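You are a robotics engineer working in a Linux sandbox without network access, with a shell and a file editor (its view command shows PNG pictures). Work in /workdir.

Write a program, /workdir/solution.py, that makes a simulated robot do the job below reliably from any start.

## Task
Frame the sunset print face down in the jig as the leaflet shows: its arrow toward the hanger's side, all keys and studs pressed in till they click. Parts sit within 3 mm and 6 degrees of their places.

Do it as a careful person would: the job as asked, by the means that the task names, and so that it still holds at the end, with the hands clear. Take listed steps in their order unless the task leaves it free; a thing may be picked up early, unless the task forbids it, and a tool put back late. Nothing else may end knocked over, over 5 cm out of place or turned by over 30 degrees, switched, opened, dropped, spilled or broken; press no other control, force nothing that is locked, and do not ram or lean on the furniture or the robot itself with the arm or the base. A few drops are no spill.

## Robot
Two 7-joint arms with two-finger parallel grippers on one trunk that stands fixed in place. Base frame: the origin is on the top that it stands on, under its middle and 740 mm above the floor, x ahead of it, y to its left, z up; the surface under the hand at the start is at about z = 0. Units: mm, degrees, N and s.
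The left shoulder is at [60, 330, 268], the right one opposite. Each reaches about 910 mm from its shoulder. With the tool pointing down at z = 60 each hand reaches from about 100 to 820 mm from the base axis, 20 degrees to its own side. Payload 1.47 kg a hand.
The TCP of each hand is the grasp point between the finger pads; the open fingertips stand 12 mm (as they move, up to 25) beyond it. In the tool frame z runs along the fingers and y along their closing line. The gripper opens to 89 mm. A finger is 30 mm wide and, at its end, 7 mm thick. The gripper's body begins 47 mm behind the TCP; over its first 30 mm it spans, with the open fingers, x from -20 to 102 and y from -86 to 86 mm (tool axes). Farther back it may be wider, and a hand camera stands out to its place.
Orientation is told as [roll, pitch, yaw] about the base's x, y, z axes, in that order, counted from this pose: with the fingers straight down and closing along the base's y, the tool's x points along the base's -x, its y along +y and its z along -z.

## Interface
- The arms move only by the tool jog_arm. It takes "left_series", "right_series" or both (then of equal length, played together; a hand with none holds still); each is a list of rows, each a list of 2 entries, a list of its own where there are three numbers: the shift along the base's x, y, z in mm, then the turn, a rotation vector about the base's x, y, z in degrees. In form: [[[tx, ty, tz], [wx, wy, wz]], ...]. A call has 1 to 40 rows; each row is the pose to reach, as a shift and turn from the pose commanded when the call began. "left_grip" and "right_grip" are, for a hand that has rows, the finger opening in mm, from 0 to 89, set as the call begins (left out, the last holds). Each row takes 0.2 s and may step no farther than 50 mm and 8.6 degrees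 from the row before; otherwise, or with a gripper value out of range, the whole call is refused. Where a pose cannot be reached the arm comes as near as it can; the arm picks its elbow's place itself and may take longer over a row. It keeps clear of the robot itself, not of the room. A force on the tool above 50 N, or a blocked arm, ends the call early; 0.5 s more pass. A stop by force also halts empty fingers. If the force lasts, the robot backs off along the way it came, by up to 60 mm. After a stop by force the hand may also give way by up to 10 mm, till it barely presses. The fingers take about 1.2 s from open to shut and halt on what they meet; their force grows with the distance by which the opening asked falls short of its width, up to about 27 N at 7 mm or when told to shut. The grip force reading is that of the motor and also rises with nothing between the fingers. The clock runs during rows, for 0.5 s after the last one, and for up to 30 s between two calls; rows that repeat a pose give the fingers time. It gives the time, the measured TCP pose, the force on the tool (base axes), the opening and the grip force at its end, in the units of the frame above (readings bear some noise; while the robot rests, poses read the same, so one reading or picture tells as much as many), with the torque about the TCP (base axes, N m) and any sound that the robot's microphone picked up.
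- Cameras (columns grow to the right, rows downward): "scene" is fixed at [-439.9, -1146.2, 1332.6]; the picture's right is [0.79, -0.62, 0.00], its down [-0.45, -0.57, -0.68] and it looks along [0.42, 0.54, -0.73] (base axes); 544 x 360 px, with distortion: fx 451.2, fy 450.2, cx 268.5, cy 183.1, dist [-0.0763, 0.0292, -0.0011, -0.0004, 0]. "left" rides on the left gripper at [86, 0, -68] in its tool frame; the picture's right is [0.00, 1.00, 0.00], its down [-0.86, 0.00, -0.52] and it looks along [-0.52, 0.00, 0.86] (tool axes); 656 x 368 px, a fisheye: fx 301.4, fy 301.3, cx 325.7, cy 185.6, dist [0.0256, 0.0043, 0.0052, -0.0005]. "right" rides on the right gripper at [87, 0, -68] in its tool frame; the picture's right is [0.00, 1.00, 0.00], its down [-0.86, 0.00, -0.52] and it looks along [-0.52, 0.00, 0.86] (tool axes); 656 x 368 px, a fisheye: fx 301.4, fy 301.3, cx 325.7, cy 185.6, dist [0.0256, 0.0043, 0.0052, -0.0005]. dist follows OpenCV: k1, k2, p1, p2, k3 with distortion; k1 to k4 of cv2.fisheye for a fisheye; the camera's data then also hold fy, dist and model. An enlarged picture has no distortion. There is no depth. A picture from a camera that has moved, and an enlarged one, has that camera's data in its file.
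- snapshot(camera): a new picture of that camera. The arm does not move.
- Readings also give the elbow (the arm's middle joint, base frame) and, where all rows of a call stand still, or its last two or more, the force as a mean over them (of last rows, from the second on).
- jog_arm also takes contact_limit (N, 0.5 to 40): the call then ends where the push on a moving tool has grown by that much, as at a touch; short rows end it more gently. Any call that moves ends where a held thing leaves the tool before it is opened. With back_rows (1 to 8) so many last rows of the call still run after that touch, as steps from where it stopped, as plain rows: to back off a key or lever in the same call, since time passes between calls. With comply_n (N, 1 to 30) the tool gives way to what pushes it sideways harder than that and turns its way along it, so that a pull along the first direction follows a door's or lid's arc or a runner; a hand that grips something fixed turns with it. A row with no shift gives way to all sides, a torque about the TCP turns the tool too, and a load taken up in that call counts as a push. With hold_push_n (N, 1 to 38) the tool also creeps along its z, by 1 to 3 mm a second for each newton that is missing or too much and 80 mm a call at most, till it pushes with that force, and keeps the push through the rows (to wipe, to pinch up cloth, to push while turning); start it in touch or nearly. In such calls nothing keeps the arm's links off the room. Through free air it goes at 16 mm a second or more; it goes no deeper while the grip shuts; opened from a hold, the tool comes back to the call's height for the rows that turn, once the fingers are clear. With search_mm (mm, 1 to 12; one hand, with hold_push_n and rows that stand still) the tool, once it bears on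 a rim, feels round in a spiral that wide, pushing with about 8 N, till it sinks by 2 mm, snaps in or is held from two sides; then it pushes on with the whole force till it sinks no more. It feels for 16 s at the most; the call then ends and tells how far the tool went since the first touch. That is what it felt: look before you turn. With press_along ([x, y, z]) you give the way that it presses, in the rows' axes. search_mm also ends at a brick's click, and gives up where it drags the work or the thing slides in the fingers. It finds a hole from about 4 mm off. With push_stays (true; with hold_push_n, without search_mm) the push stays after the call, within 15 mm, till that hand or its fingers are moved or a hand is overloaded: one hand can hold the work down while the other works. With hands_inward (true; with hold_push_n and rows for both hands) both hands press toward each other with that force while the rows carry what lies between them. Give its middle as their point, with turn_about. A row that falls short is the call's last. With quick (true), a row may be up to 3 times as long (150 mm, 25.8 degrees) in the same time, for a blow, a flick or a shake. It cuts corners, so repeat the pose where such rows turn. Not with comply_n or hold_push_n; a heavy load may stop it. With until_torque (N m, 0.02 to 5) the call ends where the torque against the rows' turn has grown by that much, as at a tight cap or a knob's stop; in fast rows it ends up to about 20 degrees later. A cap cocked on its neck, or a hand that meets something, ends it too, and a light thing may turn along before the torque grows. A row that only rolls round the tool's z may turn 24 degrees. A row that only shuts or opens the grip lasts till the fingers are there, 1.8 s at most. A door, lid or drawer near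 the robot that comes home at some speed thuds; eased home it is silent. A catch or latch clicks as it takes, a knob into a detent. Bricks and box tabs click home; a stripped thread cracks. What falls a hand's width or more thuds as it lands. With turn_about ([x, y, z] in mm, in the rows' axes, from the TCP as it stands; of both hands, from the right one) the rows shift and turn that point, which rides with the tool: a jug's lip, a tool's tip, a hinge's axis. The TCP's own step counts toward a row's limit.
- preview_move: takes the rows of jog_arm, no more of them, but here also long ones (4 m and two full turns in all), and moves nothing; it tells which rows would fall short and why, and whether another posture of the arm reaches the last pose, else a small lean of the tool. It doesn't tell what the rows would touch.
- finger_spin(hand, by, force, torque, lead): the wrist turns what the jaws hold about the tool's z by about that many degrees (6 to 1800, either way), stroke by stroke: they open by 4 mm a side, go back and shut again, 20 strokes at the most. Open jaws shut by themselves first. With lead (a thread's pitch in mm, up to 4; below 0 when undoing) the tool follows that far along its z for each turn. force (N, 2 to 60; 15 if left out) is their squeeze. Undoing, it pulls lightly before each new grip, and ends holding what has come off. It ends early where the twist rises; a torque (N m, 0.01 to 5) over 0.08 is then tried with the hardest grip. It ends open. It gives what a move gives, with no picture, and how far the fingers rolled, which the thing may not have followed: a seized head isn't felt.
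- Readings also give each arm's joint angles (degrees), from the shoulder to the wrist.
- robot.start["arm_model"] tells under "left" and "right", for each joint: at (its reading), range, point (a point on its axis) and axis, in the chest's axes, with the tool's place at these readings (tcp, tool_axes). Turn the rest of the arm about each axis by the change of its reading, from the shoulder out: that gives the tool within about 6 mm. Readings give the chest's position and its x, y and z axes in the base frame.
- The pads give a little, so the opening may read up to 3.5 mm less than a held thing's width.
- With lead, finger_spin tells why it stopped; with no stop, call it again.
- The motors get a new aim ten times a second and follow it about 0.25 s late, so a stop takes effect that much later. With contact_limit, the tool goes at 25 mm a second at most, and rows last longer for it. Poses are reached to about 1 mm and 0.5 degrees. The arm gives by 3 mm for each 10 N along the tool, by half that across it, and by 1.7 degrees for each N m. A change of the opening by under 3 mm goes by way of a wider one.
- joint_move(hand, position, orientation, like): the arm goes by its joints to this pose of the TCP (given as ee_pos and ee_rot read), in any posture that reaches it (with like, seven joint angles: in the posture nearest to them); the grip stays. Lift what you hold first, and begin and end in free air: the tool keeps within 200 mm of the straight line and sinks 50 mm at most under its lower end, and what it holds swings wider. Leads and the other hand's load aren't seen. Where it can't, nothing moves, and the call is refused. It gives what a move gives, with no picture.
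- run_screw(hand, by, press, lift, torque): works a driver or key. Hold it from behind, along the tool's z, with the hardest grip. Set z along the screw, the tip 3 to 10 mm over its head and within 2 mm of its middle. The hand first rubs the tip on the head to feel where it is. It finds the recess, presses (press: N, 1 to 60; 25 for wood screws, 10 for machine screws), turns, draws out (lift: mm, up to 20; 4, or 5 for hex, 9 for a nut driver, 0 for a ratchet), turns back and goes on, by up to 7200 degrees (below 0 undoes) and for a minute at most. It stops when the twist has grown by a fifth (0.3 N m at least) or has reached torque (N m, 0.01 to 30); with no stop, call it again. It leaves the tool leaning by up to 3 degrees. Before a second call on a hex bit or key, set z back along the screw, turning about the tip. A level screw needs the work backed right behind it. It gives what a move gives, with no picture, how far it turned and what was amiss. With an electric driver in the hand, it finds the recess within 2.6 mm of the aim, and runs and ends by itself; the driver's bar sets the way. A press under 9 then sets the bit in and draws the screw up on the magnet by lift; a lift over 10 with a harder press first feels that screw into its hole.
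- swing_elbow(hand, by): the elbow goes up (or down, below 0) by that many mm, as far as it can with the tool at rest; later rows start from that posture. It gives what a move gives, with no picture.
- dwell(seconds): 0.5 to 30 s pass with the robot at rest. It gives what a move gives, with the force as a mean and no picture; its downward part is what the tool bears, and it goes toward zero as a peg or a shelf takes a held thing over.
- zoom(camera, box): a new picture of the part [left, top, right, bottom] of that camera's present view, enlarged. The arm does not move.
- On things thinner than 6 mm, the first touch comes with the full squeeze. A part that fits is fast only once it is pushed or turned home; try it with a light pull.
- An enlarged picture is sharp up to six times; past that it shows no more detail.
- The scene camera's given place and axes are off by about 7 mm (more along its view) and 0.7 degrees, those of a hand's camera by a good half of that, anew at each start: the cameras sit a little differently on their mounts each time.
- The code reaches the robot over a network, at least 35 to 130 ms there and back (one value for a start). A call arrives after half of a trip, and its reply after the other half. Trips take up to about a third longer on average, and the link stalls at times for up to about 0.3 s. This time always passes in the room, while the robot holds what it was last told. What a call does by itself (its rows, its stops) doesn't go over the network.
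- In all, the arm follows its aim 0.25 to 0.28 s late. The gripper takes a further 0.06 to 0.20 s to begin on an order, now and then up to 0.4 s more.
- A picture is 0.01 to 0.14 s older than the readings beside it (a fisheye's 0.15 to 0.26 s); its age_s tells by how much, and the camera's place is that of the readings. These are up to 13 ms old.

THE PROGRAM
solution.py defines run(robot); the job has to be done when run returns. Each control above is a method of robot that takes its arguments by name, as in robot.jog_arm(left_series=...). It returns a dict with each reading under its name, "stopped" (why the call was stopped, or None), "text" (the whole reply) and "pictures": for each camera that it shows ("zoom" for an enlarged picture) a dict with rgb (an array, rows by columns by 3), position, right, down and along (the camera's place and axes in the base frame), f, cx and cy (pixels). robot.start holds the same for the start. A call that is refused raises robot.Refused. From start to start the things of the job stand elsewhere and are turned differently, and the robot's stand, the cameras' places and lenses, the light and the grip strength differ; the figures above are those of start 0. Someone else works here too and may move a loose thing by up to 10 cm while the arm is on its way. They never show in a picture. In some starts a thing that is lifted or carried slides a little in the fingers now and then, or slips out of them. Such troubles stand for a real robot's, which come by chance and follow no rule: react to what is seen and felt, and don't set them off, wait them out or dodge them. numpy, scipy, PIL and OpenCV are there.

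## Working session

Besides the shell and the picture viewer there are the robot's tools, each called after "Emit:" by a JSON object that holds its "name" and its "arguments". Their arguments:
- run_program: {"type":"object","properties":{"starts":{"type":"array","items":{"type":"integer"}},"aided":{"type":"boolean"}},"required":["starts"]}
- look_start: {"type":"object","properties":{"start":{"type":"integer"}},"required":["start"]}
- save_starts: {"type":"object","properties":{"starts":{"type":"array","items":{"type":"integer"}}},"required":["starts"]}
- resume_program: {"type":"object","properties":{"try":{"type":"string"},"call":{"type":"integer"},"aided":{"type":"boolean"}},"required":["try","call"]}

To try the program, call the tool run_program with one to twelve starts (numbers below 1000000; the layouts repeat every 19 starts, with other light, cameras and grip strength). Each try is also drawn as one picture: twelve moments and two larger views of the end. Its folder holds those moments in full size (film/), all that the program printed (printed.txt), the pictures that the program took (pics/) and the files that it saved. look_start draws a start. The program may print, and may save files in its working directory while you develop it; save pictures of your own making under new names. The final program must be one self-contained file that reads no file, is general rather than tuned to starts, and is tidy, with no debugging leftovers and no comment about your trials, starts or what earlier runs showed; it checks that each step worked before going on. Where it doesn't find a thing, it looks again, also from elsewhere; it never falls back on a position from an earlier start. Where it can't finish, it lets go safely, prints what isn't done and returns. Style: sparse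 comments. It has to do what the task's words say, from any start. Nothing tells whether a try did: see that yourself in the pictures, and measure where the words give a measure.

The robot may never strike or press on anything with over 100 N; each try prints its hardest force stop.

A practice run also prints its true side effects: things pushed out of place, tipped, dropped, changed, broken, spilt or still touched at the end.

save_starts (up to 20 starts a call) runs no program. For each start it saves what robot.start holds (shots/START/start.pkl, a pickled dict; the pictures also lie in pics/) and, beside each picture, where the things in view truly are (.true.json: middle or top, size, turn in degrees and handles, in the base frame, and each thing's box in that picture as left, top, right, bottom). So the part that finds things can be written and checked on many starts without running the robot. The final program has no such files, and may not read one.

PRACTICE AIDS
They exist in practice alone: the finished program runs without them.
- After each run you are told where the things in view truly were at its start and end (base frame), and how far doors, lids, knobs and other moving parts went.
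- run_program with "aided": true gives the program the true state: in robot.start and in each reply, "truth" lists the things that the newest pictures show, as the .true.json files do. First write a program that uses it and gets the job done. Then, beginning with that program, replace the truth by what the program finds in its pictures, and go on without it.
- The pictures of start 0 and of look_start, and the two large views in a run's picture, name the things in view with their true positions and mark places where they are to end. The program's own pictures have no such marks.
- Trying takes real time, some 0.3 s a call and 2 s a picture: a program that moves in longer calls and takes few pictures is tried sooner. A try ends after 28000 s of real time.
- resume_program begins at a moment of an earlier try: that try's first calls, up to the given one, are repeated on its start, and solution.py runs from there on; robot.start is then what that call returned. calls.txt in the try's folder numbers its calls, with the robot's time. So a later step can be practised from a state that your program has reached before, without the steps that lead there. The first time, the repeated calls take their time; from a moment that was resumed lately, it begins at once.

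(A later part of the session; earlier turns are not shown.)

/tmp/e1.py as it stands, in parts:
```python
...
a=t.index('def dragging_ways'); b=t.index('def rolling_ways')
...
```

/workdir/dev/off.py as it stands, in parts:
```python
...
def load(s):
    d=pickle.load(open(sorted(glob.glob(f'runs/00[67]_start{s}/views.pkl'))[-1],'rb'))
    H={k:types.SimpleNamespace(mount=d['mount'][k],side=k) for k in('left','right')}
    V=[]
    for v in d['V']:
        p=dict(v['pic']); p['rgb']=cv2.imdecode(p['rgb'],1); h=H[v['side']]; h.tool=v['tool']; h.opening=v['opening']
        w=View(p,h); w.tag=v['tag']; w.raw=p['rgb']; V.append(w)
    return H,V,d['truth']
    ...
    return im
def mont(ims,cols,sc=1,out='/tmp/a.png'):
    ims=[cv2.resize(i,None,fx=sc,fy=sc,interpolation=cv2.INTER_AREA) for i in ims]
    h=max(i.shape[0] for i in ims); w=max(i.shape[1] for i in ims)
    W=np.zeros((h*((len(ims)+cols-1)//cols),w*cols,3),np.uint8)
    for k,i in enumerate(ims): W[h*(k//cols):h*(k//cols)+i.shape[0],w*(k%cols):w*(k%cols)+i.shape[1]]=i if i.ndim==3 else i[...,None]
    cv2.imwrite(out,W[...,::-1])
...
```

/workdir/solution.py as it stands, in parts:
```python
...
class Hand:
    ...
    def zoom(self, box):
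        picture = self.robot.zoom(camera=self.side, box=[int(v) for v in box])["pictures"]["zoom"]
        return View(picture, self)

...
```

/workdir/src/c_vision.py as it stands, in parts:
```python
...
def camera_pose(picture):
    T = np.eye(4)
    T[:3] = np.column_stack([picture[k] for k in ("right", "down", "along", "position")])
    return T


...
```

Emit:
{"name": "run_program", "arguments": {"starts": [187,188,189,190,191,192,193,194,195,196,197,198]}}

```text
start 187: the program ran to its end; ended at 1048 s after 644 calls; force stops 0; side effects: none; picture: runs/032_start187/film.png
truly, at the start (base frame, mm): framing jig middle [412.0, 115.0, 19.0], turned -90.0 degrees; long mitred rail middle [272.0, 115.0, 18.0], turned -90.0 degrees; short mitred rail middle [442.0, -75.0, 18.0], turned 0.0 degrees; long mitred rail middle [207.0, 115.0, 18.0], turned -90.0 degrees; short mitred rail middle [361.0, -203.0, 18.0], turned 56.0 degrees; narrow pane middle [303.0, 365.0, 18.0], turned -90.0 degrees; window mount middle [479.0, 365.0, 18.0], turned -90.0 degrees; sunset print middle [215.0, 365.0, 19.0], turned -90.0 degrees; frame backing middle [391.0, 365.0, 20.0], turned -90.0 degrees; butterfly key middle [178.0, -44.0, 16.0], turned -118.0 degrees; butterfly key middle [277.0, -141.0, 16.0], turned -81.0 degrees; butterfly key middle [159.0, 19.0, 7.0], turned -72.0 degrees; butterfly key middle [278.0, -63.0, 16.0], turned 108.0 degrees; press stud middle [277.0, -23.0, 19.0], turned 5.0 degrees; press stud middle [504.0, -210.0, 19.0], turned -75.0 degrees; press stud middle [228.0, -291.0, 10.0], turned 113.0 degrees
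truly, at the end (base frame, mm): framing jig middle [412.0, 115.0, 19.0], turned -90.0 degrees; long mitred rail middle [373.0, 115.0, 30.0], turned -90.0 degrees; short mitred rail middle [412.0, 25.0, 30.0], turned 0.0 degrees; long mitred rail middle [451.0, 114.0, 30.0], turned 90.0 degrees; short mitred rail middle [412.0, 204.0, 30.0], turned 180.0 degrees; narrow pane middle [412.0, 114.0, 27.0], turned 90.0 degrees; window mount middle [412.0, 115.0, 30.0], turned 90.0 degrees; sunset print middle [412.0, 115.0, 33.0], turned -90.0 degrees; frame backing middle [412.0, 116.0, 37.0], turned -90.0 degrees; butterfly key middle [451.0, 26.0, 35.0], turned 1.0 degrees; butterfly key middle [451.0, 203.0, 35.0], turned 89.0 degrees; butterfly key middle [373.0, 26.0, 35.0], turned -90.0 degrees; butterfly key middle [373.0, 204.0, 35.0], turned 180.0 degrees; press stud middle [377.0, 160.0, 39.0], turned 7.0 degrees; press stud middle [447.0, 69.0, 39.0], turned -72.0 degrees; press stud middle [447.0, 159.0, 39.0], turned 115.0 degrees
The print is framed.

start 188: the program ran to its end; ended at 937 s after 550 calls; force stops 0; side effects: none; picture: runs/032_start188/film.png
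truly, at the start (base frame, mm): framing jig middle [427.0, 227.0, 19.0], turned 85.0 degrees; long mitred rail middle [272.0, 215.0, 18.0], turned -90.0 degrees; short mitred rail middle [442.0, 25.0, 18.0], turned 0.0 degrees; long mitred rail middle [207.0, 215.0, 18.0], turned -90.0 degrees; short mitred rail middle [446.0, -86.0, 18.0], turned -144.0 degrees; narrow pane middle [303.0, 465.0, 18.0], turned -90.0 degrees; window mount middle [479.0, 465.0, 18.0], turned -90.0 degrees; sunset print middle [215.0, 465.0, 19.0], turned -90.0 degrees; frame backing middle [391.0, 465.0, 20.0], turned -90.0 degrees; butterfly key middle [511.0, -188.0, 7.0], turned -167.0 degrees; butterfly key middle [304.0, -177.0, 7.0], turned 164.0 degrees; butterfly key middle [277.0, -58.0, 16.0], turned -55.0 degrees; press stud middle [288.0, 12.0, 19.0], turned 60.0 degrees; press stud middle [155.0, 170.0, 10.0], turned -171.0 degrees; press stud middle [143.0, 29.0, 10.0], turned -46.0 degrees; press stud middle [158.0, -72.0, 10.0], turned 87.0 degrees
truly, at the end (base frame, mm): framing jig middle [427.0, 227.0, 19.0], turned 85.0 degrees; long mitred rail middle [387.0, 230.0, 30.0], turned -95.0 degrees; short mitred rail middle [419.0, 137.0, 30.0], turned -5.0 degrees; long mitred rail middle [467.0, 223.0, 30.0], turned 85.0 degrees; short mitred rail middle [435.0, 316.0, 30.0], turned 175.0 degrees; narrow pane middle [427.0, 227.0, 27.0], turned -94.0 degrees; window mount middle [428.0, 227.0, 30.0], turned -95.0 degrees; sunset print middle [427.0, 226.0, 33.0], turned -95.0 degrees; frame backing middle [428.0, 226.0, 37.0], turned -95.0 degrees; butterfly key middle [458.0, 135.0, 35.0], turned -6.0 degrees; butterfly key middle [380.0, 141.0, 35.0],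 turned -95.0 degrees; butterfly key middle [474.0, 312.0, 35.0], turned -95.0 degrees; butterfly key middle [396.0, 319.0, 35.0], turned -5.0 degrees; press stud middle [396.0, 274.0, 39.0], turned 53.0 degrees; press stud middle [388.0, 185.0, 39.0], turned -87.0 degrees; press stud middle [466.0, 269.0, 39.0], turned 42.0 degrees
The print is framed.

start 189: the program ran to its end; ended at 1444 s after 849 calls; force stops 0; side effects: none; picture: runs/032_start189/film.png
truly, at the start (base frame, mm): framing jig middle [412.0, 65.0, 19.0], turned -90.0 degrees; long mitred rail middle [177.0, 21.0, 18.0], turned -180.0 degrees; short mitred rail middle [442.0, -124.0, 18.0], turned 0.0 degrees; long mitred rail middle [115.0, -141.0, 14.0], turned 140.0 degrees; short mitred rail middle [442.0, -194.0, 18.0], turned 0.0 degrees; narrow pane middle [303.0, 315.0, 18.0], turned -90.0 degrees; window mount middle [479.0, 315.0, 18.0], turned -90.0 degrees; sunset print middle [215.0, 315.0, 19.0], turned -90.0 degrees; frame backing middle [391.0, 315.0, 20.0], turned -90.0 degrees; butterfly key middle [487.0, -336.0, 7.0], turned -54.0 degrees; butterfly key middle [272.0, -196.0, 16.0], turned -17.0 degrees; butterfly key middle [240.0, -329.0, 7.0], turned -168.0 degrees; butterfly key middle [154.0, -256.0, 7.0], turned 65.0 degrees; press stud middle [420.0, -240.0, 19.0], turned -20.0 degrees; press stud middle [526.0, -240.0, 10.0], turned 142.0 degrees; press stud middle [294.0, -312.0, 10.0], turned 141.0 degrees
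truly, at the end (base frame, mm): framing jig middle [412.0, 65.0, 19.0], turned -90.0 degrees; long mitred rail middle [372.0, 66.0, 30.0], turned -90.0 degrees; short mitred rail middle [412.0, -24.0, 30.0], turned 0.0 degrees; long mitred rail middle [451.0, 66.0, 30.0], turned 90.0 degrees; short mitred rail middle [412.0, 155.0, 30.0], turned -180.0 degrees; narrow pane middle [411.0, 66.0, 27.0], turned -90.0 degrees; window mount middle [413.0, 65.0, 30.0], turned -90.0 degrees; sunset print middle [412.0, 66.0, 33.0], turned -90.0 degrees; frame backing middle [412.0, 66.0, 37.0], turned -90.0 degrees; butterfly key middle [373.0, -23.0, 35.0], turned -90.0 degrees; butterfly key middle [373.0, 155.0, 35.0], turned -1.0 degrees; butterfly key middle [451.0, -23.0, 35.0], turned -180.0 degrees; butterfly key middle [451.0, 155.0, 34.0], turned 0.0 degrees; press stud middle [377.0, 111.0, 39.0], turned -19.0 degrees; press stud middle [377.0, 21.0, 39.0], turned 145.0 degrees; press stud middle [447.0, 21.0, 39.0], turned -99.0 degrees
Looking again: the stud is not as it was.
The print is framed.

start 190: the program ran to its end; ended at 1042 s after 602 calls; force stops 0; side effects: none; picture: runs/032_start190/film.png
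truly, at the start (base frame, mm): framing jig middle [412.0, -85.0, 19.0], turned -90.0 degrees; long mitred rail middle [273.0, -85.0, 18.0], turned -90.0 degrees; short mitred rail middle [528.0, -437.0, 16.0], turned -160.0 degrees; long mitred rail middle [208.0, -85.0, 18.0], turned -90.0 degrees; short mitred rail middle [442.0, -344.0, 18.0], turned 0.0 degrees; narrow pane middle [303.0, 165.0, 18.0], turned -90.0 degrees; window mount middle [479.0, 165.0, 18.0], turned -90.0 degrees; sunset print middle [215.0, 165.0, 19.0], turned -90.0 degrees; frame backing middle [391.0, 165.0, 20.0], turned -90.0 degrees; butterfly key middle [191.0, -424.0, 16.0], turned 68.0 degrees; butterfly key middle [179.0, -299.0, 16.0], turned -170.0 degrees; butterfly key middle [34.0, -205.0, 7.0], turned 172.0 degrees; butterfly key middle [386.0, -296.0, 16.0], turned -55.0 degrees; press stud middle [140.0, -420.0, 10.0], turned 144.0 degrees; press stud middle [357.0, -357.0, 19.0], turned 102.0 degrees; press stud middle [191.0, -256.0, 19.0], turned -6.0 degrees
truly, at the end (base frame, mm): framing jig middle [412.0, -85.0, 19.0], turned -90.0 degrees; long mitred rail middle [372.0, -85.0, 30.0], turned -90.0 degrees; short mitred rail middle [412.0, 4.0, 30.0], turned -180.0 degrees; long mitred rail middle [452.0, -85.0, 30.0], turned 90.0 degrees; short mitred rail middle [412.0, -175.0, 30.0], turned 0.0 degrees; narrow pane middle [412.0, -86.0, 27.0], turned -90.0 degrees; window mount middle [412.0, -85.0, 30.0], turned -90.0 degrees; sunset print middle [412.0, -84.0, 33.0], turned -90.0 degrees; frame backing middle [411.0, -84.0, 37.0], turned -90.0 degrees; butterfly key middle [373.0, 4.0, 35.0], turned 180.0 degrees; butterfly key middle [373.0, -174.0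, 35.0], turned -89.0 degrees; butterfly key middle [451.0, -175.0, 35.0], turned 0.0 degrees; butterfly key middle [451.0, 4.0, 35.0], turned -90.0 degrees; press stud middle [448.0, -130.0, 39.0], turned -136.0 degrees; press stud middle [447.0, -40.0, 39.0], turned 98.0 degrees; press stud middle [377.0, -130.0, 39.0], turned -9.0 degrees
The print is framed.

start 191: the program ran to its end; ended at 1047 s after 610 calls; force stops 0; side effects: none; picture: runs/032_start191/film.png
truly, at the start (base frame, mm): framing jig middle [412.0, 15.0, 19.0], turned -90.0 degrees; long mitred rail middle [119.0, -70.0, 9.0], turned 106.0 degrees; short mitred rail middle [437.0, -171.0, 18.0], turned 170.0 degrees; long mitred rail middle [207.0, 15.0, 18.0], turned -90.0 degrees; short mitred rail middle [502.0, -264.0, 18.0], turned 62.0 degrees; narrow pane middle [303.0, 265.0, 18.0], turned -90.0 degrees; window mount middle [479.0, 265.0, 18.0], turned -90.0 degrees; sunset print middle [215.0, 265.0, 19.0], turned -90.0 degrees; frame backing middle [391.0, 265.0, 20.0], turned -90.0 degrees; butterfly key middle [336.0, -194.0, 16.0], turned 31.0 degrees; butterfly key middle [175.0, -273.0, 16.0], turned 24.0 degrees; butterfly key middle [277.0, -98.0, 16.0], turned -91.0 degrees; butterfly key middle [428.0, -243.0, 16.0], turned 58.0 degrees; press stud middle [180.0, -327.0, 19.0], turned 32.0 degrees; press stud middle [253.0, -23.0, 19.0], turned -7.0 degrees; press stud middle [293.0, 12.0, 19.0], turned 62.0 degrees
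truly, at the end (base frame, mm): framing jig middle [412.0, 15.0, 19.0], turned -90.0 degrees; long mitred rail middle [452.0, 15.0, 30.0], turned 90.0 degrees; short mitred rail middle [412.0, 105.0, 30.0], turned -180.0 degrees; long mitred rail middle [373.0, 15.0, 30.0], turned -90.0 degrees; short mitred rail middle [413.0, -74.0, 30.0], turned 0.0 degrees; narrow pane middle [412.0, 15.0, 27.0], turned -90.0 degrees; window mount middle [413.0, 15.0, 30.0], turned -90.0 degrees; sunset print middle [412.0, 15.0, 33.0], turned -90.0 degrees; frame backing middle [413.0, 15.0, 37.0], turned -90.0 degrees; butterfly key middle [373.0, -74.0, 35.0], turned 90.0 degrees; butterfly key middle [451.0, 104.0, 35.0], turned -90.0 degrees; butterfly key middle [373.0, 104.0, 35.0], turned 0.0 degrees; butterfly key middle [452.0, -74.0, 35.0], turned 1.0 degrees; press stud middle [448.0, -30.0, 39.0], turned 32.0 degrees; press stud middle [377.0, 60.0, 39.0], turned -9.0 degrees; press stud middle [377.0, -30.0, 39.0], turned 60.0 degrees
The print is framed.

start 192: the program ran to its end; ended at 1050 s after 661 calls; force stops 0; side effects: none; picture: runs/032_start192/film.png
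truly, at the start (base frame, mm): framing jig middle [372.0, 70.0, 19.0], turned -4.0 degrees; long mitred rail middle [85.0, 149.0, 9.0], turned 99.0 degrees; short mitred rail middle [438.0, -140.0, 18.0], turned 130.0 degrees; long mitred rail middle [207.0, 15.0, 18.0], turned -90.0 degrees; short mitred rail middle [490.0, -254.0, 18.0], turned 173.0 degrees; narrow pane middle [303.0, 265.0, 18.0], turned -90.0 degrees; window mount middle [479.0, 265.0, 18.0], turned -90.0 degrees; sunset print middle [215.0, 265.0, 19.0], turned -90.0 degrees; frame backing middle [391.0, 265.0, 20.0], turned -90.0 degrees; butterfly key middle [253.0, -63.0, 16.0], turned 5.0 degrees; butterfly key middle [181.0, -122.0, 16.0], turned -4.0 degrees; butterfly key middle [109.0, -258.0, 7.0], turned 6.0 degrees; butterfly key middle [459.0, -309.0, 16.0], turned 172.0 degrees; press stud middle [240.0, -401.0, 10.0], turned -174.0 degrees; press stud middle [183.0, -356.0, 10.0], turned -149.0 degrees; press stud middle [139.0, -147.0, 10.0], turned -130.0 degrees
truly, at the end (base frame, mm): framing jig middle [372.0, 70.0, 19.0], turned -4.0 degrees; long mitred rail middle [370.0, 30.0, 30.0], turned -4.0 degrees; short mitred rail middle [283.0, 76.0, 30.0], turned -94.0 degrees; long mitred rail middle [375.0, 109.0, 30.0], turned 176.0 degrees; short mitred rail middle [462.0, 64.0, 30.0], turned 86.0 degrees; narrow pane middle [372.0, 70.0, 27.0], turned -4.0 degrees; window mount middle [371.0, 70.0, 30.0], turned -4.0 degrees; sunset print middle [372.0, 69.0, 33.0], turned -4.0 degrees; frame backing middle [372.0, 69.0, 37.0], turned -4.0 degrees; butterfly key middle [286.0, 115.0, 35.0], turned -4.0 degrees; butterfly key middle [458.0, 25.0, 35.0], turned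 -5.0 degrees; butterfly key middle [464.0, 103.0, 35.0], turned 85.0 degrees; butterfly key middle [281.0, 37.0, 35.0], turned -94.0 degrees; press stud middle [330.0, 108.0, 39.0], turned -94.0 degrees; press stud middle [415.0, 32.0, 39.0], turned -156.0 degrees; press stud middle [325.0, 38.0, 39.0], turned -139.0 degrees
The print is framed.

start 193: the program ran to its end; ended at 1003 s after 620 calls; force stops 0; side effects: none; picture: runs/032_start193/film.png
truly, at the start (base frame, mm): framing jig middle [412.0, 115.0, 19.0], turned -90.0 degrees; long mitred rail middle [272.0, 115.0, 18.0], turned -90.0 degrees; short mitred rail middle [442.0, -74.0, 18.0], turned 0.0 degrees; long mitred rail middle [207.0, 115.0, 18.0], turned -90.0 degrees; short mitred rail middle [436.0, -153.0, 18.0], turned 161.0 degrees; narrow pane middle [303.0, 365.0, 18.0], turned -90.0 degrees; window mount middle [479.0, 365.0, 18.0], turned -90.0 degrees; sunset print middle [215.0, 365.0, 19.0], turned -90.0 degrees; frame backing middle [391.0, 365.0, 20.0], turned -90.0 degrees; butterfly key middle [117.0, 13.0, 7.0], turned -63.0 degrees; butterfly key middle [125.0, -86.0, 7.0], turned -168.0 degrees; butterfly key middle [248.0, -274.0, 7.0], turned 5.0 degrees; butterfly key middle [101.0, -142.0, 7.0], turned 69.0 degrees; press stud middle [296.0, -278.0, 10.0], turned 41.0 degrees; press stud middle [158.0, 167.0, 10.0], turned -60.0 degrees; press stud middle [174.0, -232.0, 19.0], turned 51.0 degrees
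truly, at the end (base frame, mm): framing jig middle [412.0, 115.0, 19.0], turned -90.0 degrees; long mitred rail middle [372.0, 115.0, 30.0], turned -90.0 degrees; short mitred rail middle [412.0, 25.0, 30.0], turned 0.0 degrees; long mitred rail middle [451.0, 115.0, 30.0], turned 90.0 degrees; short mitred rail middle [412.0, 205.0, 30.0], turned -180.0 degrees; narrow pane middle [412.0, 115.0, 27.0], turned 90.0 degrees; window mount middle [412.0, 115.0, 30.0], turned 90.0 degrees; sunset print middle [412.0, 116.0, 33.0], turned -90.0 degrees; frame backing middle [412.0, 115.0, 37.0], turned -90.0 degrees; butterfly key middle [373.0, 204.0, 35.0], turned 0.0 degrees; butterfly key middle [451.0, 204.0, 35.0], turned -90.0 degrees; butterfly key middle [373.0, 26.0, 35.0], turned 90.0 degrees; butterfly key middle [451.0, 26.0, 35.0], turned -180.0 degrees; press stud middle [447.0, 70.0, 39.0], turned 41.0 degrees; press stud middle [377.0, 160.0, 39.0], turned 31.0 degrees; press stud middle [447.0, 160.0, 39.0], turned 142.0 degrees
The print is framed.

start 194: the program ran to its end; ended at 1103 s after 665 calls; force stops 0; side effects: none; picture: runs/032_start194/film.png
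truly, at the start (base frame, mm): framing jig middle [412.0, 15.0, 19.0], turned -90.0 degrees; long mitred rail middle [284.0, 32.0, 18.0], turned -96.0 degrees; short mitred rail middle [443.0, -173.0, 18.0], turned -15.0 degrees; long mitred rail middle [207.0, 15.0, 18.0], turned -90.0 degrees; short mitred rail middle [413.0, -287.0, 18.0], turned 10.0 degrees; narrow pane middle [303.0, 265.0, 18.0], turned -90.0 degrees; window mount middle [479.0, 265.0, 18.0], turned -90.0 degrees; sunset print middle [215.0, 265.0, 19.0], turned -90.0 degrees; frame backing middle [391.0, 265.0, 20.0], turned -90.0 degrees; butterfly key middle [161.0, -126.0, 7.0], turned 94.0 degrees; butterfly key middle [308.0, -390.0, 7.0], turned -71.0 degrees; butterfly key middle [98.0, -135.0, 7.0], turned -153.0 degrees; butterfly key middle [346.0, -198.0, 16.0], turned -176.0 degrees; press stud middle [275.0, -206.0, 19.0], turned 127.0 degrees; press stud middle [157.0, -22.0, 10.0], turned 148.0 degrees; press stud middle [323.0, -299.0, 19.0], turned -70.0 degrees
truly, at the end (base frame, mm): framing jig middle [412.0, 15.0, 19.0], turned -90.0 degrees; long mitred rail middle [373.0, 15.0, 30.0], turned -90.0 degrees; short mitred rail middle [413.0, -75.0, 30.0], turned 0.0 degrees; long mitred rail middle [452.0, 16.0, 30.0], turned 90.0 degrees; short mitred rail middle [412.0, 105.0, 30.0], turned -180.0 degrees; narrow pane middle [412.0, 16.0, 27.0], turned -90.0 degrees; window mount middle [413.0, 14.0, 30.0], turned -90.0 degrees; sunset print middle [412.0, 15.0, 33.0], turned -90.0 degrees; frame backing middle [412.0, 15.0, 37.0], turned -90.0 degrees; butterfly key middle [451.0, 104.0, 35.0], turned 90.0 degrees; butterfly key middle [452.0, -74.0, 35.0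], turned -180.0 degrees; butterfly key middle [374.0, -74.0, 35.0], turned 91.0 degrees; butterfly key middle [373.0, 104.0, 35.0], turned -180.0 degrees; press stud middle [378.0, -30.0, 39.0], turned 131.0 degrees; press stud middle [377.0, 60.0, 39.0], turned 146.0 degrees; press stud middle [447.0, -30.0, 39.0], turned -65.0 degrees
Looking again: a part slipped out of the fingers.
Looking again: the right hand was held up on its way.
The print is framed.

start 195: the program ran to its end; ended at 1027 s after 550 calls; force stops 0; side effects: none; picture: runs/032_start195/film.png
truly, at the start (base frame, mm): framing jig middle [412.0, 215.0, 19.0], turned -90.0 degrees; long mitred rail middle [272.0, 215.0, 18.0], turned -90.0 degrees; short mitred rail middle [442.0, 25.0, 18.0], turned 0.0 degrees; long mitred rail middle [275.0, -176.0, 15.0], turned 73.0 degrees; short mitred rail middle [442.0, -45.0, 18.0], turned 0.0 degrees; narrow pane middle [303.0, 465.0, 18.0], turned -90.0 degrees; window mount middle [479.0, 465.0, 18.0], turned -90.0 degrees; sunset print middle [215.0, 465.0, 19.0], turned -90.0 degrees; frame backing middle [391.0, 465.0, 20.0], turned -90.0 degrees; butterfly key middle [537.0, -84.0, 7.0], turned 53.0 degrees; butterfly key middle [109.0, -168.0, 7.0], turned -32.0 degrees; butterfly key middle [435.0, -112.0, 16.0], turned 85.0 degrees; butterfly key middle [373.0, -105.0, 16.0], turned 175.0 degrees; press stud middle [187.0, 64.0, 19.0], turned -144.0 degrees; press stud middle [132.0, 88.0, 10.0], turned 52.0 degrees; press stud middle [118.0, -3.0, 10.0], turned -131.0 degrees
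truly, at the end (base frame, mm): framing jig middle [412.0, 215.0, 19.0], turned -90.0 degrees; long mitred rail middle [372.0, 215.0, 30.0], turned -90.0 degrees; short mitred rail middle [412.0, 125.0, 30.0], turned 0.0 degrees; long mitred rail middle [452.0, 215.0, 30.0], turned 90.0 degrees; short mitred rail middle [412.0, 305.0, 30.0], turned -180.0 degrees; narrow pane middle [412.0, 215.0, 27.0], turned 90.0 degrees; window mount middle [412.0, 215.0, 30.0], turned 90.0 degrees; sunset print middle [412.0, 215.0, 33.0], turned -90.0 degrees; frame backing middle [412.0, 215.0, 37.0], turned -90.0 degrees; butterfly key middle [451.0, 126.0, 35.0], turned 180.0 degrees; butterfly key middle [451.0, 304.0, 35.0], turned 90.0 degrees; butterfly key middle [373.0, 126.0, 35.0], turned 90.0 degrees; butterfly key middle [373.0, 304.0, 35.0], turned -180.0 degrees; press stud middle [377.0, 170.0, 39.0], turned -143.0 degrees; press stud middle [447.0, 170.0, 39.0], turned 144.0 degrees; press stud middle [447.0, 260.0, 39.0], turned -42.0 degrees
Looking again: the key is not as it was.
The print is framed.

start 196: the program ran to its end; ended at 1197 s after 691 calls; force stops 0; side effects: none; picture: runs/032_start196/film.png
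truly, at the start (base frame, mm): framing jig middle [412.0, 115.0, 19.0], turned -90.0 degrees; long mitred rail middle [163.0, -223.0, 15.0], turned 92.0 degrees; short mitred rail middle [442.0, -74.0, 18.0], turned 0.0 degrees; long mitred rail middle [178.0, 146.0, 18.0], turned -90.0 degrees; short mitred rail middle [453.0, -190.0, 18.0], turned 92.0 degrees; narrow pane middle [303.0, 365.0, 18.0], turned -90.0 degrees; window mount middle [479.0, 365.0, 18.0], turned -90.0 degrees; sunset print middle [215.0, 365.0, 19.0], turned -90.0 degrees; frame backing middle [391.0, 365.0, 20.0], turned -90.0 degrees; butterfly key middle [297.0, 61.0, 16.0], turned -44.0 degrees; butterfly key middle [304.0, 232.0, 16.0], turned -164.0 degrees; butterfly key middle [295.0, -32.0, 16.0], turned 133.0 degrees; butterfly key middle [122.0, 15.0, 7.0], turned 104.0 degrees; press stud middle [273.0, -163.0, 19.0], turned -74.0 degrees; press stud middle [232.0, -293.0, 10.0], turned 131.0 degrees; press stud middle [404.0, -116.0, 19.0], turned -102.0 degrees
truly, at the end (base frame, mm): framing jig middle [412.0, 115.0, 19.0], turned -90.0 degrees; long mitred rail middle [451.0, 115.0, 30.0], turned 90.0 degrees; short mitred rail middle [412.0, 25.0, 30.0], turned 0.0 degrees; long mitred rail middle [372.0, 115.0, 30.0], turned -90.0 degrees; short mitred rail middle [411.0, 205.0, 30.0], turned -180.0 degrees; narrow pane middle [411.0, 115.0, 27.0], turned 90.0 degrees; window mount middle [411.0, 115.0, 30.0], turned 90.0 degrees; sunset print middle [412.0, 115.0, 33.0], turned -90.0 degrees; frame backing middle [411.0, 115.0, 37.0], turned -90.0 degrees; butterfly key middle [372.0, 204.0, 35.0], turned -1.0 degrees; butterfly key middle [450.0, 204.0, 35.0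], turned -90.0 degrees; butterfly key middle [451.0, 26.0, 35.0], turned -179.0 degrees; butterfly key middle [373.0, 26.0, 35.0], turned 90.0 degrees; press stud middle [377.0, 70.0, 39.0], turned -74.0 degrees; press stud middle [446.0, 160.0, 39.0], turned 153.0 degrees; press stud middle [377.0, 160.0, 39.0], turned -99.0 degrees
Looking again: a part slipped out of the fingers.
Looking again: the fingers did not get down to the stud.
The print is framed.

start 197: the program ran to its end; ended at 1064 s after 641 calls; force stops 0; side effects: none; picture: runs/032_start197/film.png
truly, at the start (base frame, mm): framing jig middle [412.0, 115.0, 19.0], turned -90.0 degrees; long mitred rail middle [272.0, 115.0, 18.0], turned -90.0 degrees; short mitred rail middle [368.0, -275.0, 9.0], turned 8.0 degrees; long mitred rail middle [207.0, 115.0, 18.0], turned -90.0 degrees; short mitred rail middle [195.0, -270.0, 9.0], turned -9.0 degrees; narrow pane middle [303.0, 365.0, 18.0], turned -90.0 degrees; window mount middle [479.0, 365.0, 18.0], turned -90.0 degrees; sunset print middle [215.0, 365.0, 19.0], turned -90.0 degrees; frame backing middle [391.0, 365.0, 20.0], turned -90.0 degrees; butterfly key middle [189.0, -46.0, 16.0], turned 173.0 degrees; butterfly key middle [491.0, -135.0, 16.0], turned 18.0 degrees; butterfly key middle [158.0, -210.0, 7.0], turned -134.0 degrees; butterfly key middle [486.0, -83.0, 16.0], turned 9.0 degrees; press stud middle [402.0, -101.0, 19.0], turned -69.0 degrees; press stud middle [196.0, -107.0, 19.0], turned 57.0 degrees; press stud middle [420.0, -52.0, 19.0], turned 129.0 degrees
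truly, at the end (base frame, mm): framing jig middle [412.0, 115.0, 19.0], turned -90.0 degrees; long mitred rail middle [372.0, 115.0, 30.0], turned -90.0 degrees; short mitred rail middle [412.0, 26.0, 30.0], turned 0.0 degrees; long mitred rail middle [452.0, 116.0, 30.0], turned 90.0 degrees; short mitred rail middle [412.0, 205.0, 30.0], turned -180.0 degrees; narrow pane middle [412.0, 116.0, 27.0], turned 90.0 degrees; window mount middle [412.0, 115.0, 30.0], turned 90.0 degrees; sunset print middle [412.0, 116.0, 33.0], turned -90.0 degrees; frame backing middle [411.0, 116.0, 37.0], turned -90.0 degrees; butterfly key middle [451.0, 26.0, 35.0], turned -180.0 degrees; butterfly key middle [373.0, 26.0, 35.0], turned 90.0 degrees; butterfly key middle [451.0, 205.0, 35.0], turned -90.0 degrees; butterfly key middle [373.0, 204.0, 35.0], turned -179.0 degrees; press stud middle [377.0, 160.0, 39.0], turned -76.0 degrees; press stud middle [377.0, 70.0, 39.0], turned 61.0 degrees; press stud middle [447.0, 71.0, 39.0], turned 129.0 degrees
Looking again: the left hand was held up on its way.
The print is framed.

start 198: the program ran to its end; ended at 1181 s after 716 calls; force stops 0; side effects: none; picture: runs/032_start198/film.png
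truly, at the start (base frame, mm): framing jig middle [412.0, 115.0, 19.0], turned -90.0 degrees; long mitred rail middle [272.0, 115.0, 18.0], turned -90.0 degrees; short mitred rail middle [442.0, -74.0, 18.0], turned 0.0 degrees; long mitred rail middle [154.0, 20.0, 14.0], turned -87.0 degrees; short mitred rail middle [478.0, -210.0, 18.0], turned 118.0 degrees; narrow pane middle [303.0, 365.0, 18.0], turned -90.0 degrees; window mount middle [479.0, 365.0, 18.0], turned -90.0 degrees; sunset print middle [215.0, 365.0, 19.0], turned -90.0 degrees; frame backing middle [391.0, 365.0, 20.0], turned -90.0 degrees; butterfly key middle [221.0, -321.0, 7.0], turned 19.0 degrees; butterfly key middle [110.0, 16.0, 7.0], turned -108.0 degrees; butterfly key middle [353.0, -159.0, 16.0], turned -1.0 degrees; butterfly key middle [169.0, -242.0, 11.0], turned 18.0 degrees; press stud middle [127.0, -145.0, 10.0], turned 26.0 degrees; press stud middle [262.0, -108.0, 19.0], turned -63.0 degrees; press stud middle [346.0, -264.0, 10.0], turned 130.0 degrees
truly, at the end (base frame, mm): framing jig middle [412.0, 115.0, 19.0], turned -90.0 degrees; long mitred rail middle [373.0, 115.0, 30.0], turned -90.0 degrees; short mitred rail middle [412.0, 25.0, 30.0], turned 0.0 degrees; long mitred rail middle [452.0, 115.0, 30.0], turned 90.0 degrees; short mitred rail middle [412.0, 205.0, 30.0], turned -180.0 degrees; narrow pane middle [413.0, 115.0, 27.0], turned 90.0 degrees; window mount middle [413.0, 115.0, 30.0], turned 90.0 degrees; sunset print middle [412.0, 115.0, 33.0], turned -90.0 degrees; frame backing middle [412.0, 116.0, 37.0], turned -90.0 degrees; butterfly key middle [451.0, 26.0, 35.0], turned -1.0 degrees; butterfly key middle [373.0, 26.0, 35.0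], turned -89.0 degrees; butterfly key middle [373.0, 204.0, 35.0], turned 0.0 degrees; butterfly key middle [451.0, 204.0, 35.0], turned 90.0 degrees; press stud middle [447.0, 70.0, 39.0], turned -63.0 degrees; press stud middle [377.0, 160.0, 39.0], turned -65.0 degrees; press stud middle [377.0, 70.0, 39.0], turned 129.0 degrees
The print is framed.
```

```bash
cd /workdir && cat > /tmp/m.py <<'E'
import cv2,glob,sys,numpy as np
ims=[]
for d in sorted(glob.glob('runs/032_start*')):
    im=cv2.imread(sorted(glob.glob(d+'/film/*.png'))[-1])
    import json
    c=json.load(open(d+'/pics/000_scene.json'))
    J={187:(412,115),188:(427,227),189:(412,65),190:(412,-85),191:(412,15),192:(372,70),193:(412,115),194:(412,15),195:(412,215),196:(412,115),197:(412,115),198:(412,115)}[int(d[-3:])]
    p=np.array([*J,30])-c['position']; z=p@c['along']; k=im.shape[1]/cv2.imread(d+'/pics/000_scene.png').shape[1]
    u,v=(p@c['right']/z*c['f']+c['cx'])*k,(p@c['down']/z*c['f']+c['cy'])*k; h=150/z*c['f']*k
    t=cv2.resize(cv2.getRectSubPix(im,(int(2*h),int(1.5*h)),(u,v)),(320,240),interpolation=cv2.INTER_CUBIC)
    cv2.putText(t,d[-3:],(4,18),0,.6,(0,255,255),2); ims.append(t)
print(im.shape)
cv2.imwrite('/tmp/a.png',np.vstack([np.hstack(ims[i:i+4]) for i in (0,4,8)]))
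E
python3 /tmp/m.py
```

```text
(400, 640, 3)
```

View /tmp/a.png

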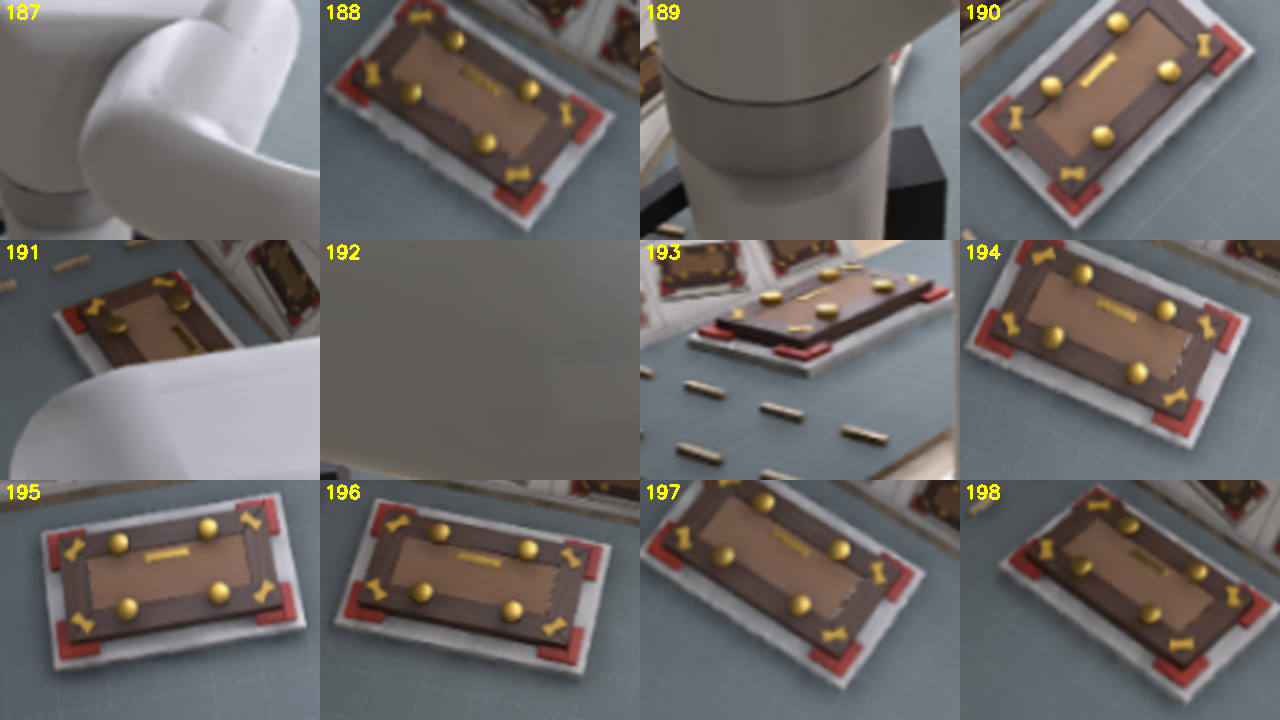

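View /workdir/runs/032_start188/film.png

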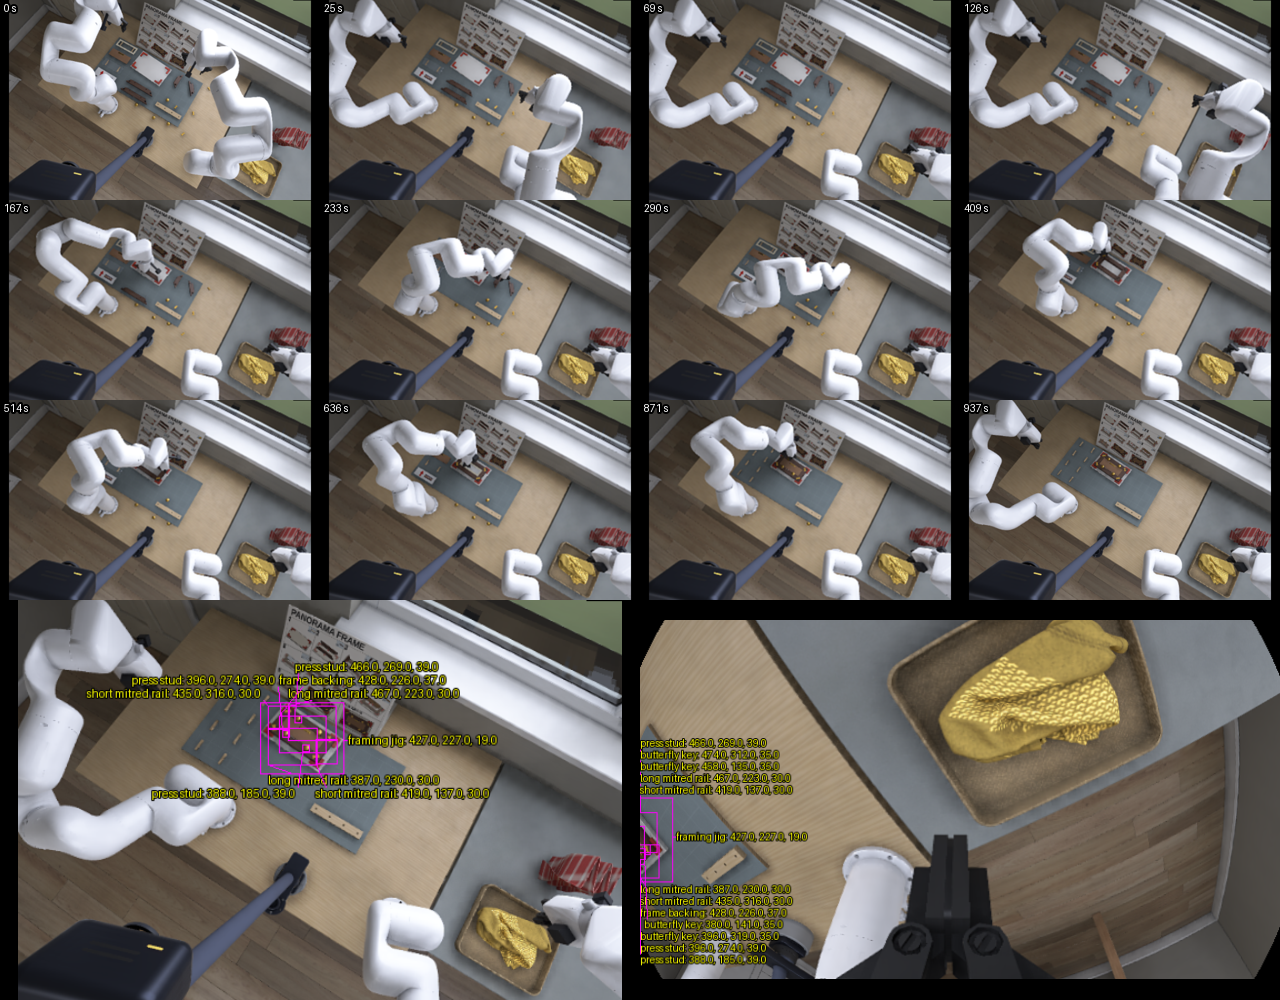

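```bash
cd /workdir && cp solution.py /tmp/solution_032.py && cat > /tmp/m.py <<'E'
import cv2,glob,numpy as np
top=[];bot=[]
for s in (187,189,191,192):
    d=f'runs/032_start{s}'
    f=cv2.imread(d+'/film.png')[600:,640:]
    top.append(cv2.resize(f,(400,250)))
    bot.append(cv2.resize(cv2.imread(sorted(glob.glob(d+'/pics/*zoom.png'),key=lambda p:int(p.split('/')[-1].split('_')[0]))[-1]),(400,400)))
cv2.imwrite('/tmp/a.png',np.vstack([np.hstack(top),np.hstack(bot)]))
import re
for s in (194,197):
    L=[l.split() for l in open(f'runs/032_start{s}/calls.txt')]
    t=''.join({'jog_arm':'j','zoom':'z','preview_move':'p','joint_move':'m','swing_elbow':'e'}[l[3]] for l in L)
    for m in re.finditer('pj+zp+j+z',t):
        a=m.start(); print(s,[(l[0],l[1],l[3][:4]) for l in L[a-9:m.end()+2]])
E
python3 /tmp/m.py; grep -h -B2 "held up on its way" runs/02[234]_*/log.txt | cut -c1-520 | head -40
```

```text
194 [('152', '278.8', 'jog_'), ('153', '279.6', 'jog_'), ('154', '281.0', 'jog_'), ('155', '282.0', 'jog_'), ('156', '282.1', 'zoom'), ('157', '284.1', 'jog_'), ('158', '284.5', 'prev'), ('159', '285.4', 'jog_'), ('160', '287.2', 'jog_'), ('161', '287.6', 'prev'), ('162', '292.9', 'jog_'), ('163', '292.9', 'zoom'), ('164', '293.2', 'prev'), ('165', '298.5', 'jog_'), ('166', '298.6', 'zoom'), ('167', '306.4', 'jog_'), ('168', '306.5', 'prev')]
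194 [('297', '500.9', 'jog_'), ('298', '503.1', 'jog_'), ('299', '504.3', 'jog_'), ('300', '505.1', 'jog_'), ('301', '506.9', 'jog_'), ('302', '511.3', 'jog_'), ('303', '512.1', 'jog_'), ('304', '516.5', 'jog_'), ('305', '518.3', 'jog_'), ('306', '518.6', 'prev'), ('307', '523.9', 'jog_'), ('308', '524.0', 'zoom'), ('309', '524.2', 'prev'), ('310', '529.5', 'jog_'), ('311', '529.6', 'zoom'), ('312', '534.9', 'jog_'), ('313', '535.1', 'prev')]
194 [('312', '534.9', 'jog_'), ('313', '535.1', 'prev'), ('314', '535.9', 'jog_'), ('315', '536.2', 'prev'), ('316', '536.3', 'prev'), ('317', '541.4', 'jog_'), ('318', '544.5', 'jog_'), ('319', '545.4', 'jog_'), ('320', '547.6', 'jog_'), ('321', '548.0', 'prev'), ('322', '552.9', 'jog_'), ('323', '553.0', 'zoom'), ('324', '553.2', 'prev'), ('325', '558.5', 'jog_'), ('326', '558.6', 'zoom'), ('327', '563.1', 'jog_'), ('328', '568.0', 'join')]
194 [('350', '593.2', 'jog_'), ('351', '593.7', 'prev'), ('352', '600.9', 'jog_'), ('353', '603.7', 'jog_'), ('354', '604.7', 'jog_'), ('355', '606.3', 'jog_'), ('356', '608.1', 'jog_'), ('357', '611.9', 'jog_'), ('358', '613.8', 'join'), ('359', '614.1', 'prev'), ('360', '620.0', 'jog_'), ('361', '620.1', 'zoom'), ('362', '620.3', 'prev'), ('363', '625.6', 'jog_'), ('364', '625.7', 'zoom'), ('365', '629.6', 'jog_'), ('366', '629.7', 'prev')]
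197 [('306', '517.0', 'jog_'), ('307', '518.8', 'jog_'), ('308', '526.5', 'jog_'), ('309', '528.1', 'jog_'), ('310', '529.5', 'jog_'), ('311', '529.6', 'prev'), ('312', '529.8', 'prev'), ('313', '537.5', 'jog_'), ('314', '539.3', 'jog_'), ('315', '539.6', 'prev'), ('316', '543.5', 'jog_'), ('317', '543.5', 'zoom'), ('318', '543.8', 'prev'), ('319', '548.7', 'jog_'), ('320', '550.9', 'jog_'), ('321', '551.0', 'zoom'), ('322', '555.2', 'jog_'), ('323', '555.3', 'prev')]
197 [('599', '986.5', 'jog_'), ('600', '987.3', 'jog_'), ('601', '989.2', 'jog_'), ('602', '992.5', 'jog_'), ('603', '993.3', 'jog_'), ('604', '994.1', 'jog_'), ('605', '995.0', 'jog_'), ('606', '999.0', 'jog_'), ('607', '1000.9', 'jog_'), ('608', '1001.1', 'prev'), ('609', '1006.0', 'jog_'), ('610', '1006.1', 'zoom'), ('611', '1006.3', 'prev'), ('612', '1011.6', 'jog_'), ('613', '1011.7', 'zoom'), ('614', '1019.3', 'jog_'), ('615', '1019.4', 'prev')]
```

View /tmp/a.png

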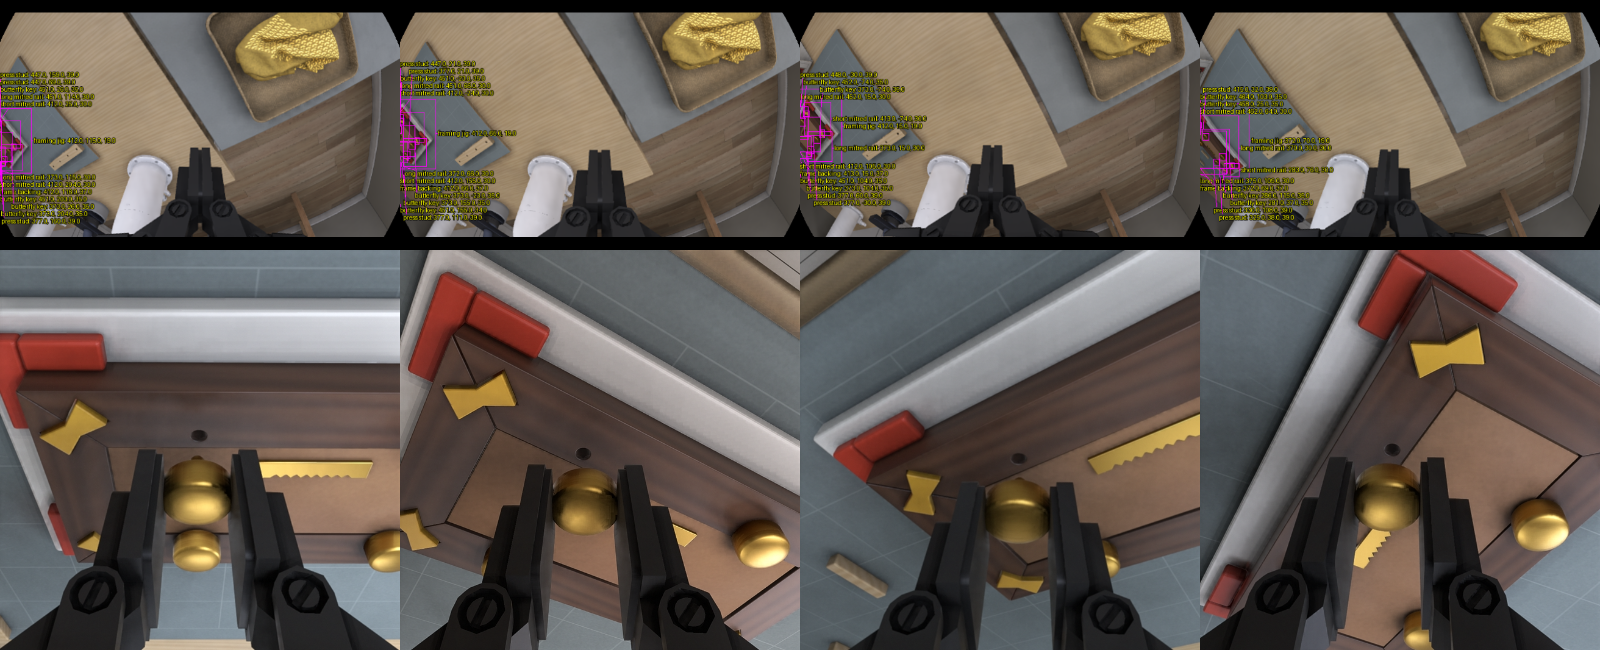

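```bash
cd /workdir && cat > solution.py <<'E'
def run(robot):
    print(robot.start["stopped"]); print(robot.start["text"])
    robot.snapshot(camera="scene")
E
```

```text
(no output)
```

Emit:
{"name": "resume_program", "arguments": {"try": "032_start197", "call": 313}}

```text
start 197: the program ran to its end; ended at 538 s after 1 calls; force stops 0; side effects: none; picture: runs/033_start197/film.png
truly, at the start (base frame, mm): framing jig middle [412.0, 115.0, 19.0], turned -90.0 degrees; long mitred rail middle [272.0, 115.0, 18.0], turned -90.0 degrees; short mitred rail middle [368.0, -275.0, 9.0], turned 8.0 degrees; long mitred rail middle [207.0, 115.0, 18.0], turned -90.0 degrees; short mitred rail middle [195.0, -270.0, 9.0], turned -9.0 degrees; narrow pane middle [303.0, 365.0, 18.0], turned -90.0 degrees; window mount middle [479.0, 365.0, 18.0], turned -90.0 degrees; sunset print middle [215.0, 365.0, 19.0], turned -90.0 degrees; frame backing middle [391.0, 365.0, 20.0], turned -90.0 degrees; butterfly key middle [189.0, -46.0, 16.0], turned 173.0 degrees; butterfly key middle [491.0, -135.0, 16.0], turned 18.0 degrees; butterfly key middle [158.0, -210.0, 7.0], turned -134.0 degrees; butterfly key middle [486.0, -83.0, 16.0], turned 9.0 degrees; press stud middle [402.0, -101.0, 19.0], turned -69.0 degrees; press stud middle [196.0, -107.0, 19.0], turned 57.0 degrees; press stud middle [420.0, -52.0, 19.0], turned 129.0 degrees
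truly, at the end (base frame, mm): framing jig middle [412.0, 115.0, 19.0], turned -90.0 degrees; long mitred rail middle [372.0, 115.0, 30.0], turned -90.0 degrees; short mitred rail middle [412.0, 25.0, 30.0], turned 0.0 degrees; long mitred rail middle [452.0, 115.0, 30.0], turned 90.0 degrees; short mitred rail middle [412.0, 205.0, 30.0], turned 180.0 degrees; narrow pane middle [303.0, 365.0, 18.0], turned -90.0 degrees; window mount middle [479.0, 365.0, 18.0], turned -90.0 degrees; sunset print middle [215.0, 365.0, 19.0], turned -90.0 degrees; frame backing middle [391.0, 365.0, 20.0], turned -90.0 degrees; butterfly key middle [451.0, 26.0, 35.0], turned 180.0 degrees; butterfly key middle [373.0, 26.0, 35.0], turned 90.0 degrees; butterfly key middle [158.0, -210.0, 7.0], turned -134.0 degrees; butterfly key middle [373.0, 204.0, 35.0], turned -179.0 degrees; press stud middle [402.0, -101.0, 19.0], turned -69.0 degrees; press stud middle [196.0, -107.0, 19.0], turned 57.0 degrees; press stud middle [420.0, -52.0, 19.0], turned 129.0 degrees
None
t: 537.5
left_ee_pos: [158.6, -216.7, 77.0]
left_ee_rot: [0.2, -18.7, -177.5]
left_force: [0.1, 0.3, -0.1]
left_mean force: [0.03, -0.2, 0.03]
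left_moment: [-0.02, -0.02, -0.01]
left_opening: 37.9
left_grasp_force: 0.0
left_joint angles: [99.9, 34.3, -31.5, 100.8, 41.0, 61.6, 50.8]
left_elbow: [53.6, 124.9, 486.4]
right_ee_pos: [229.9, -580.3, 279.9]
right_ee_rot: [0.2, -0.1, 150.2]
right_force: [0.8, -0.3, -1.5]
right_mean force: [-0.01, 0.13, 0.03]
right_moment: [-0.02, 0.01, 0.03]
right_opening: 0.2
right_grasp_force: 22.6
right_joint angles: [-3.8, -47.0, -37.5, 137.9, -26.8, 83.3, 1.8]
right_elbow: [-128.5, -351.3, 497.9]
left joints allow a turn about the tool's z of: [240.0, -130.0]
chest position: [0.0, 0.1, 268.0]
chest axes: [[1.0, 0.0, 0.0], [0.0, 1.0, 0.0], [0.0, 0.0, 1.0]]
```

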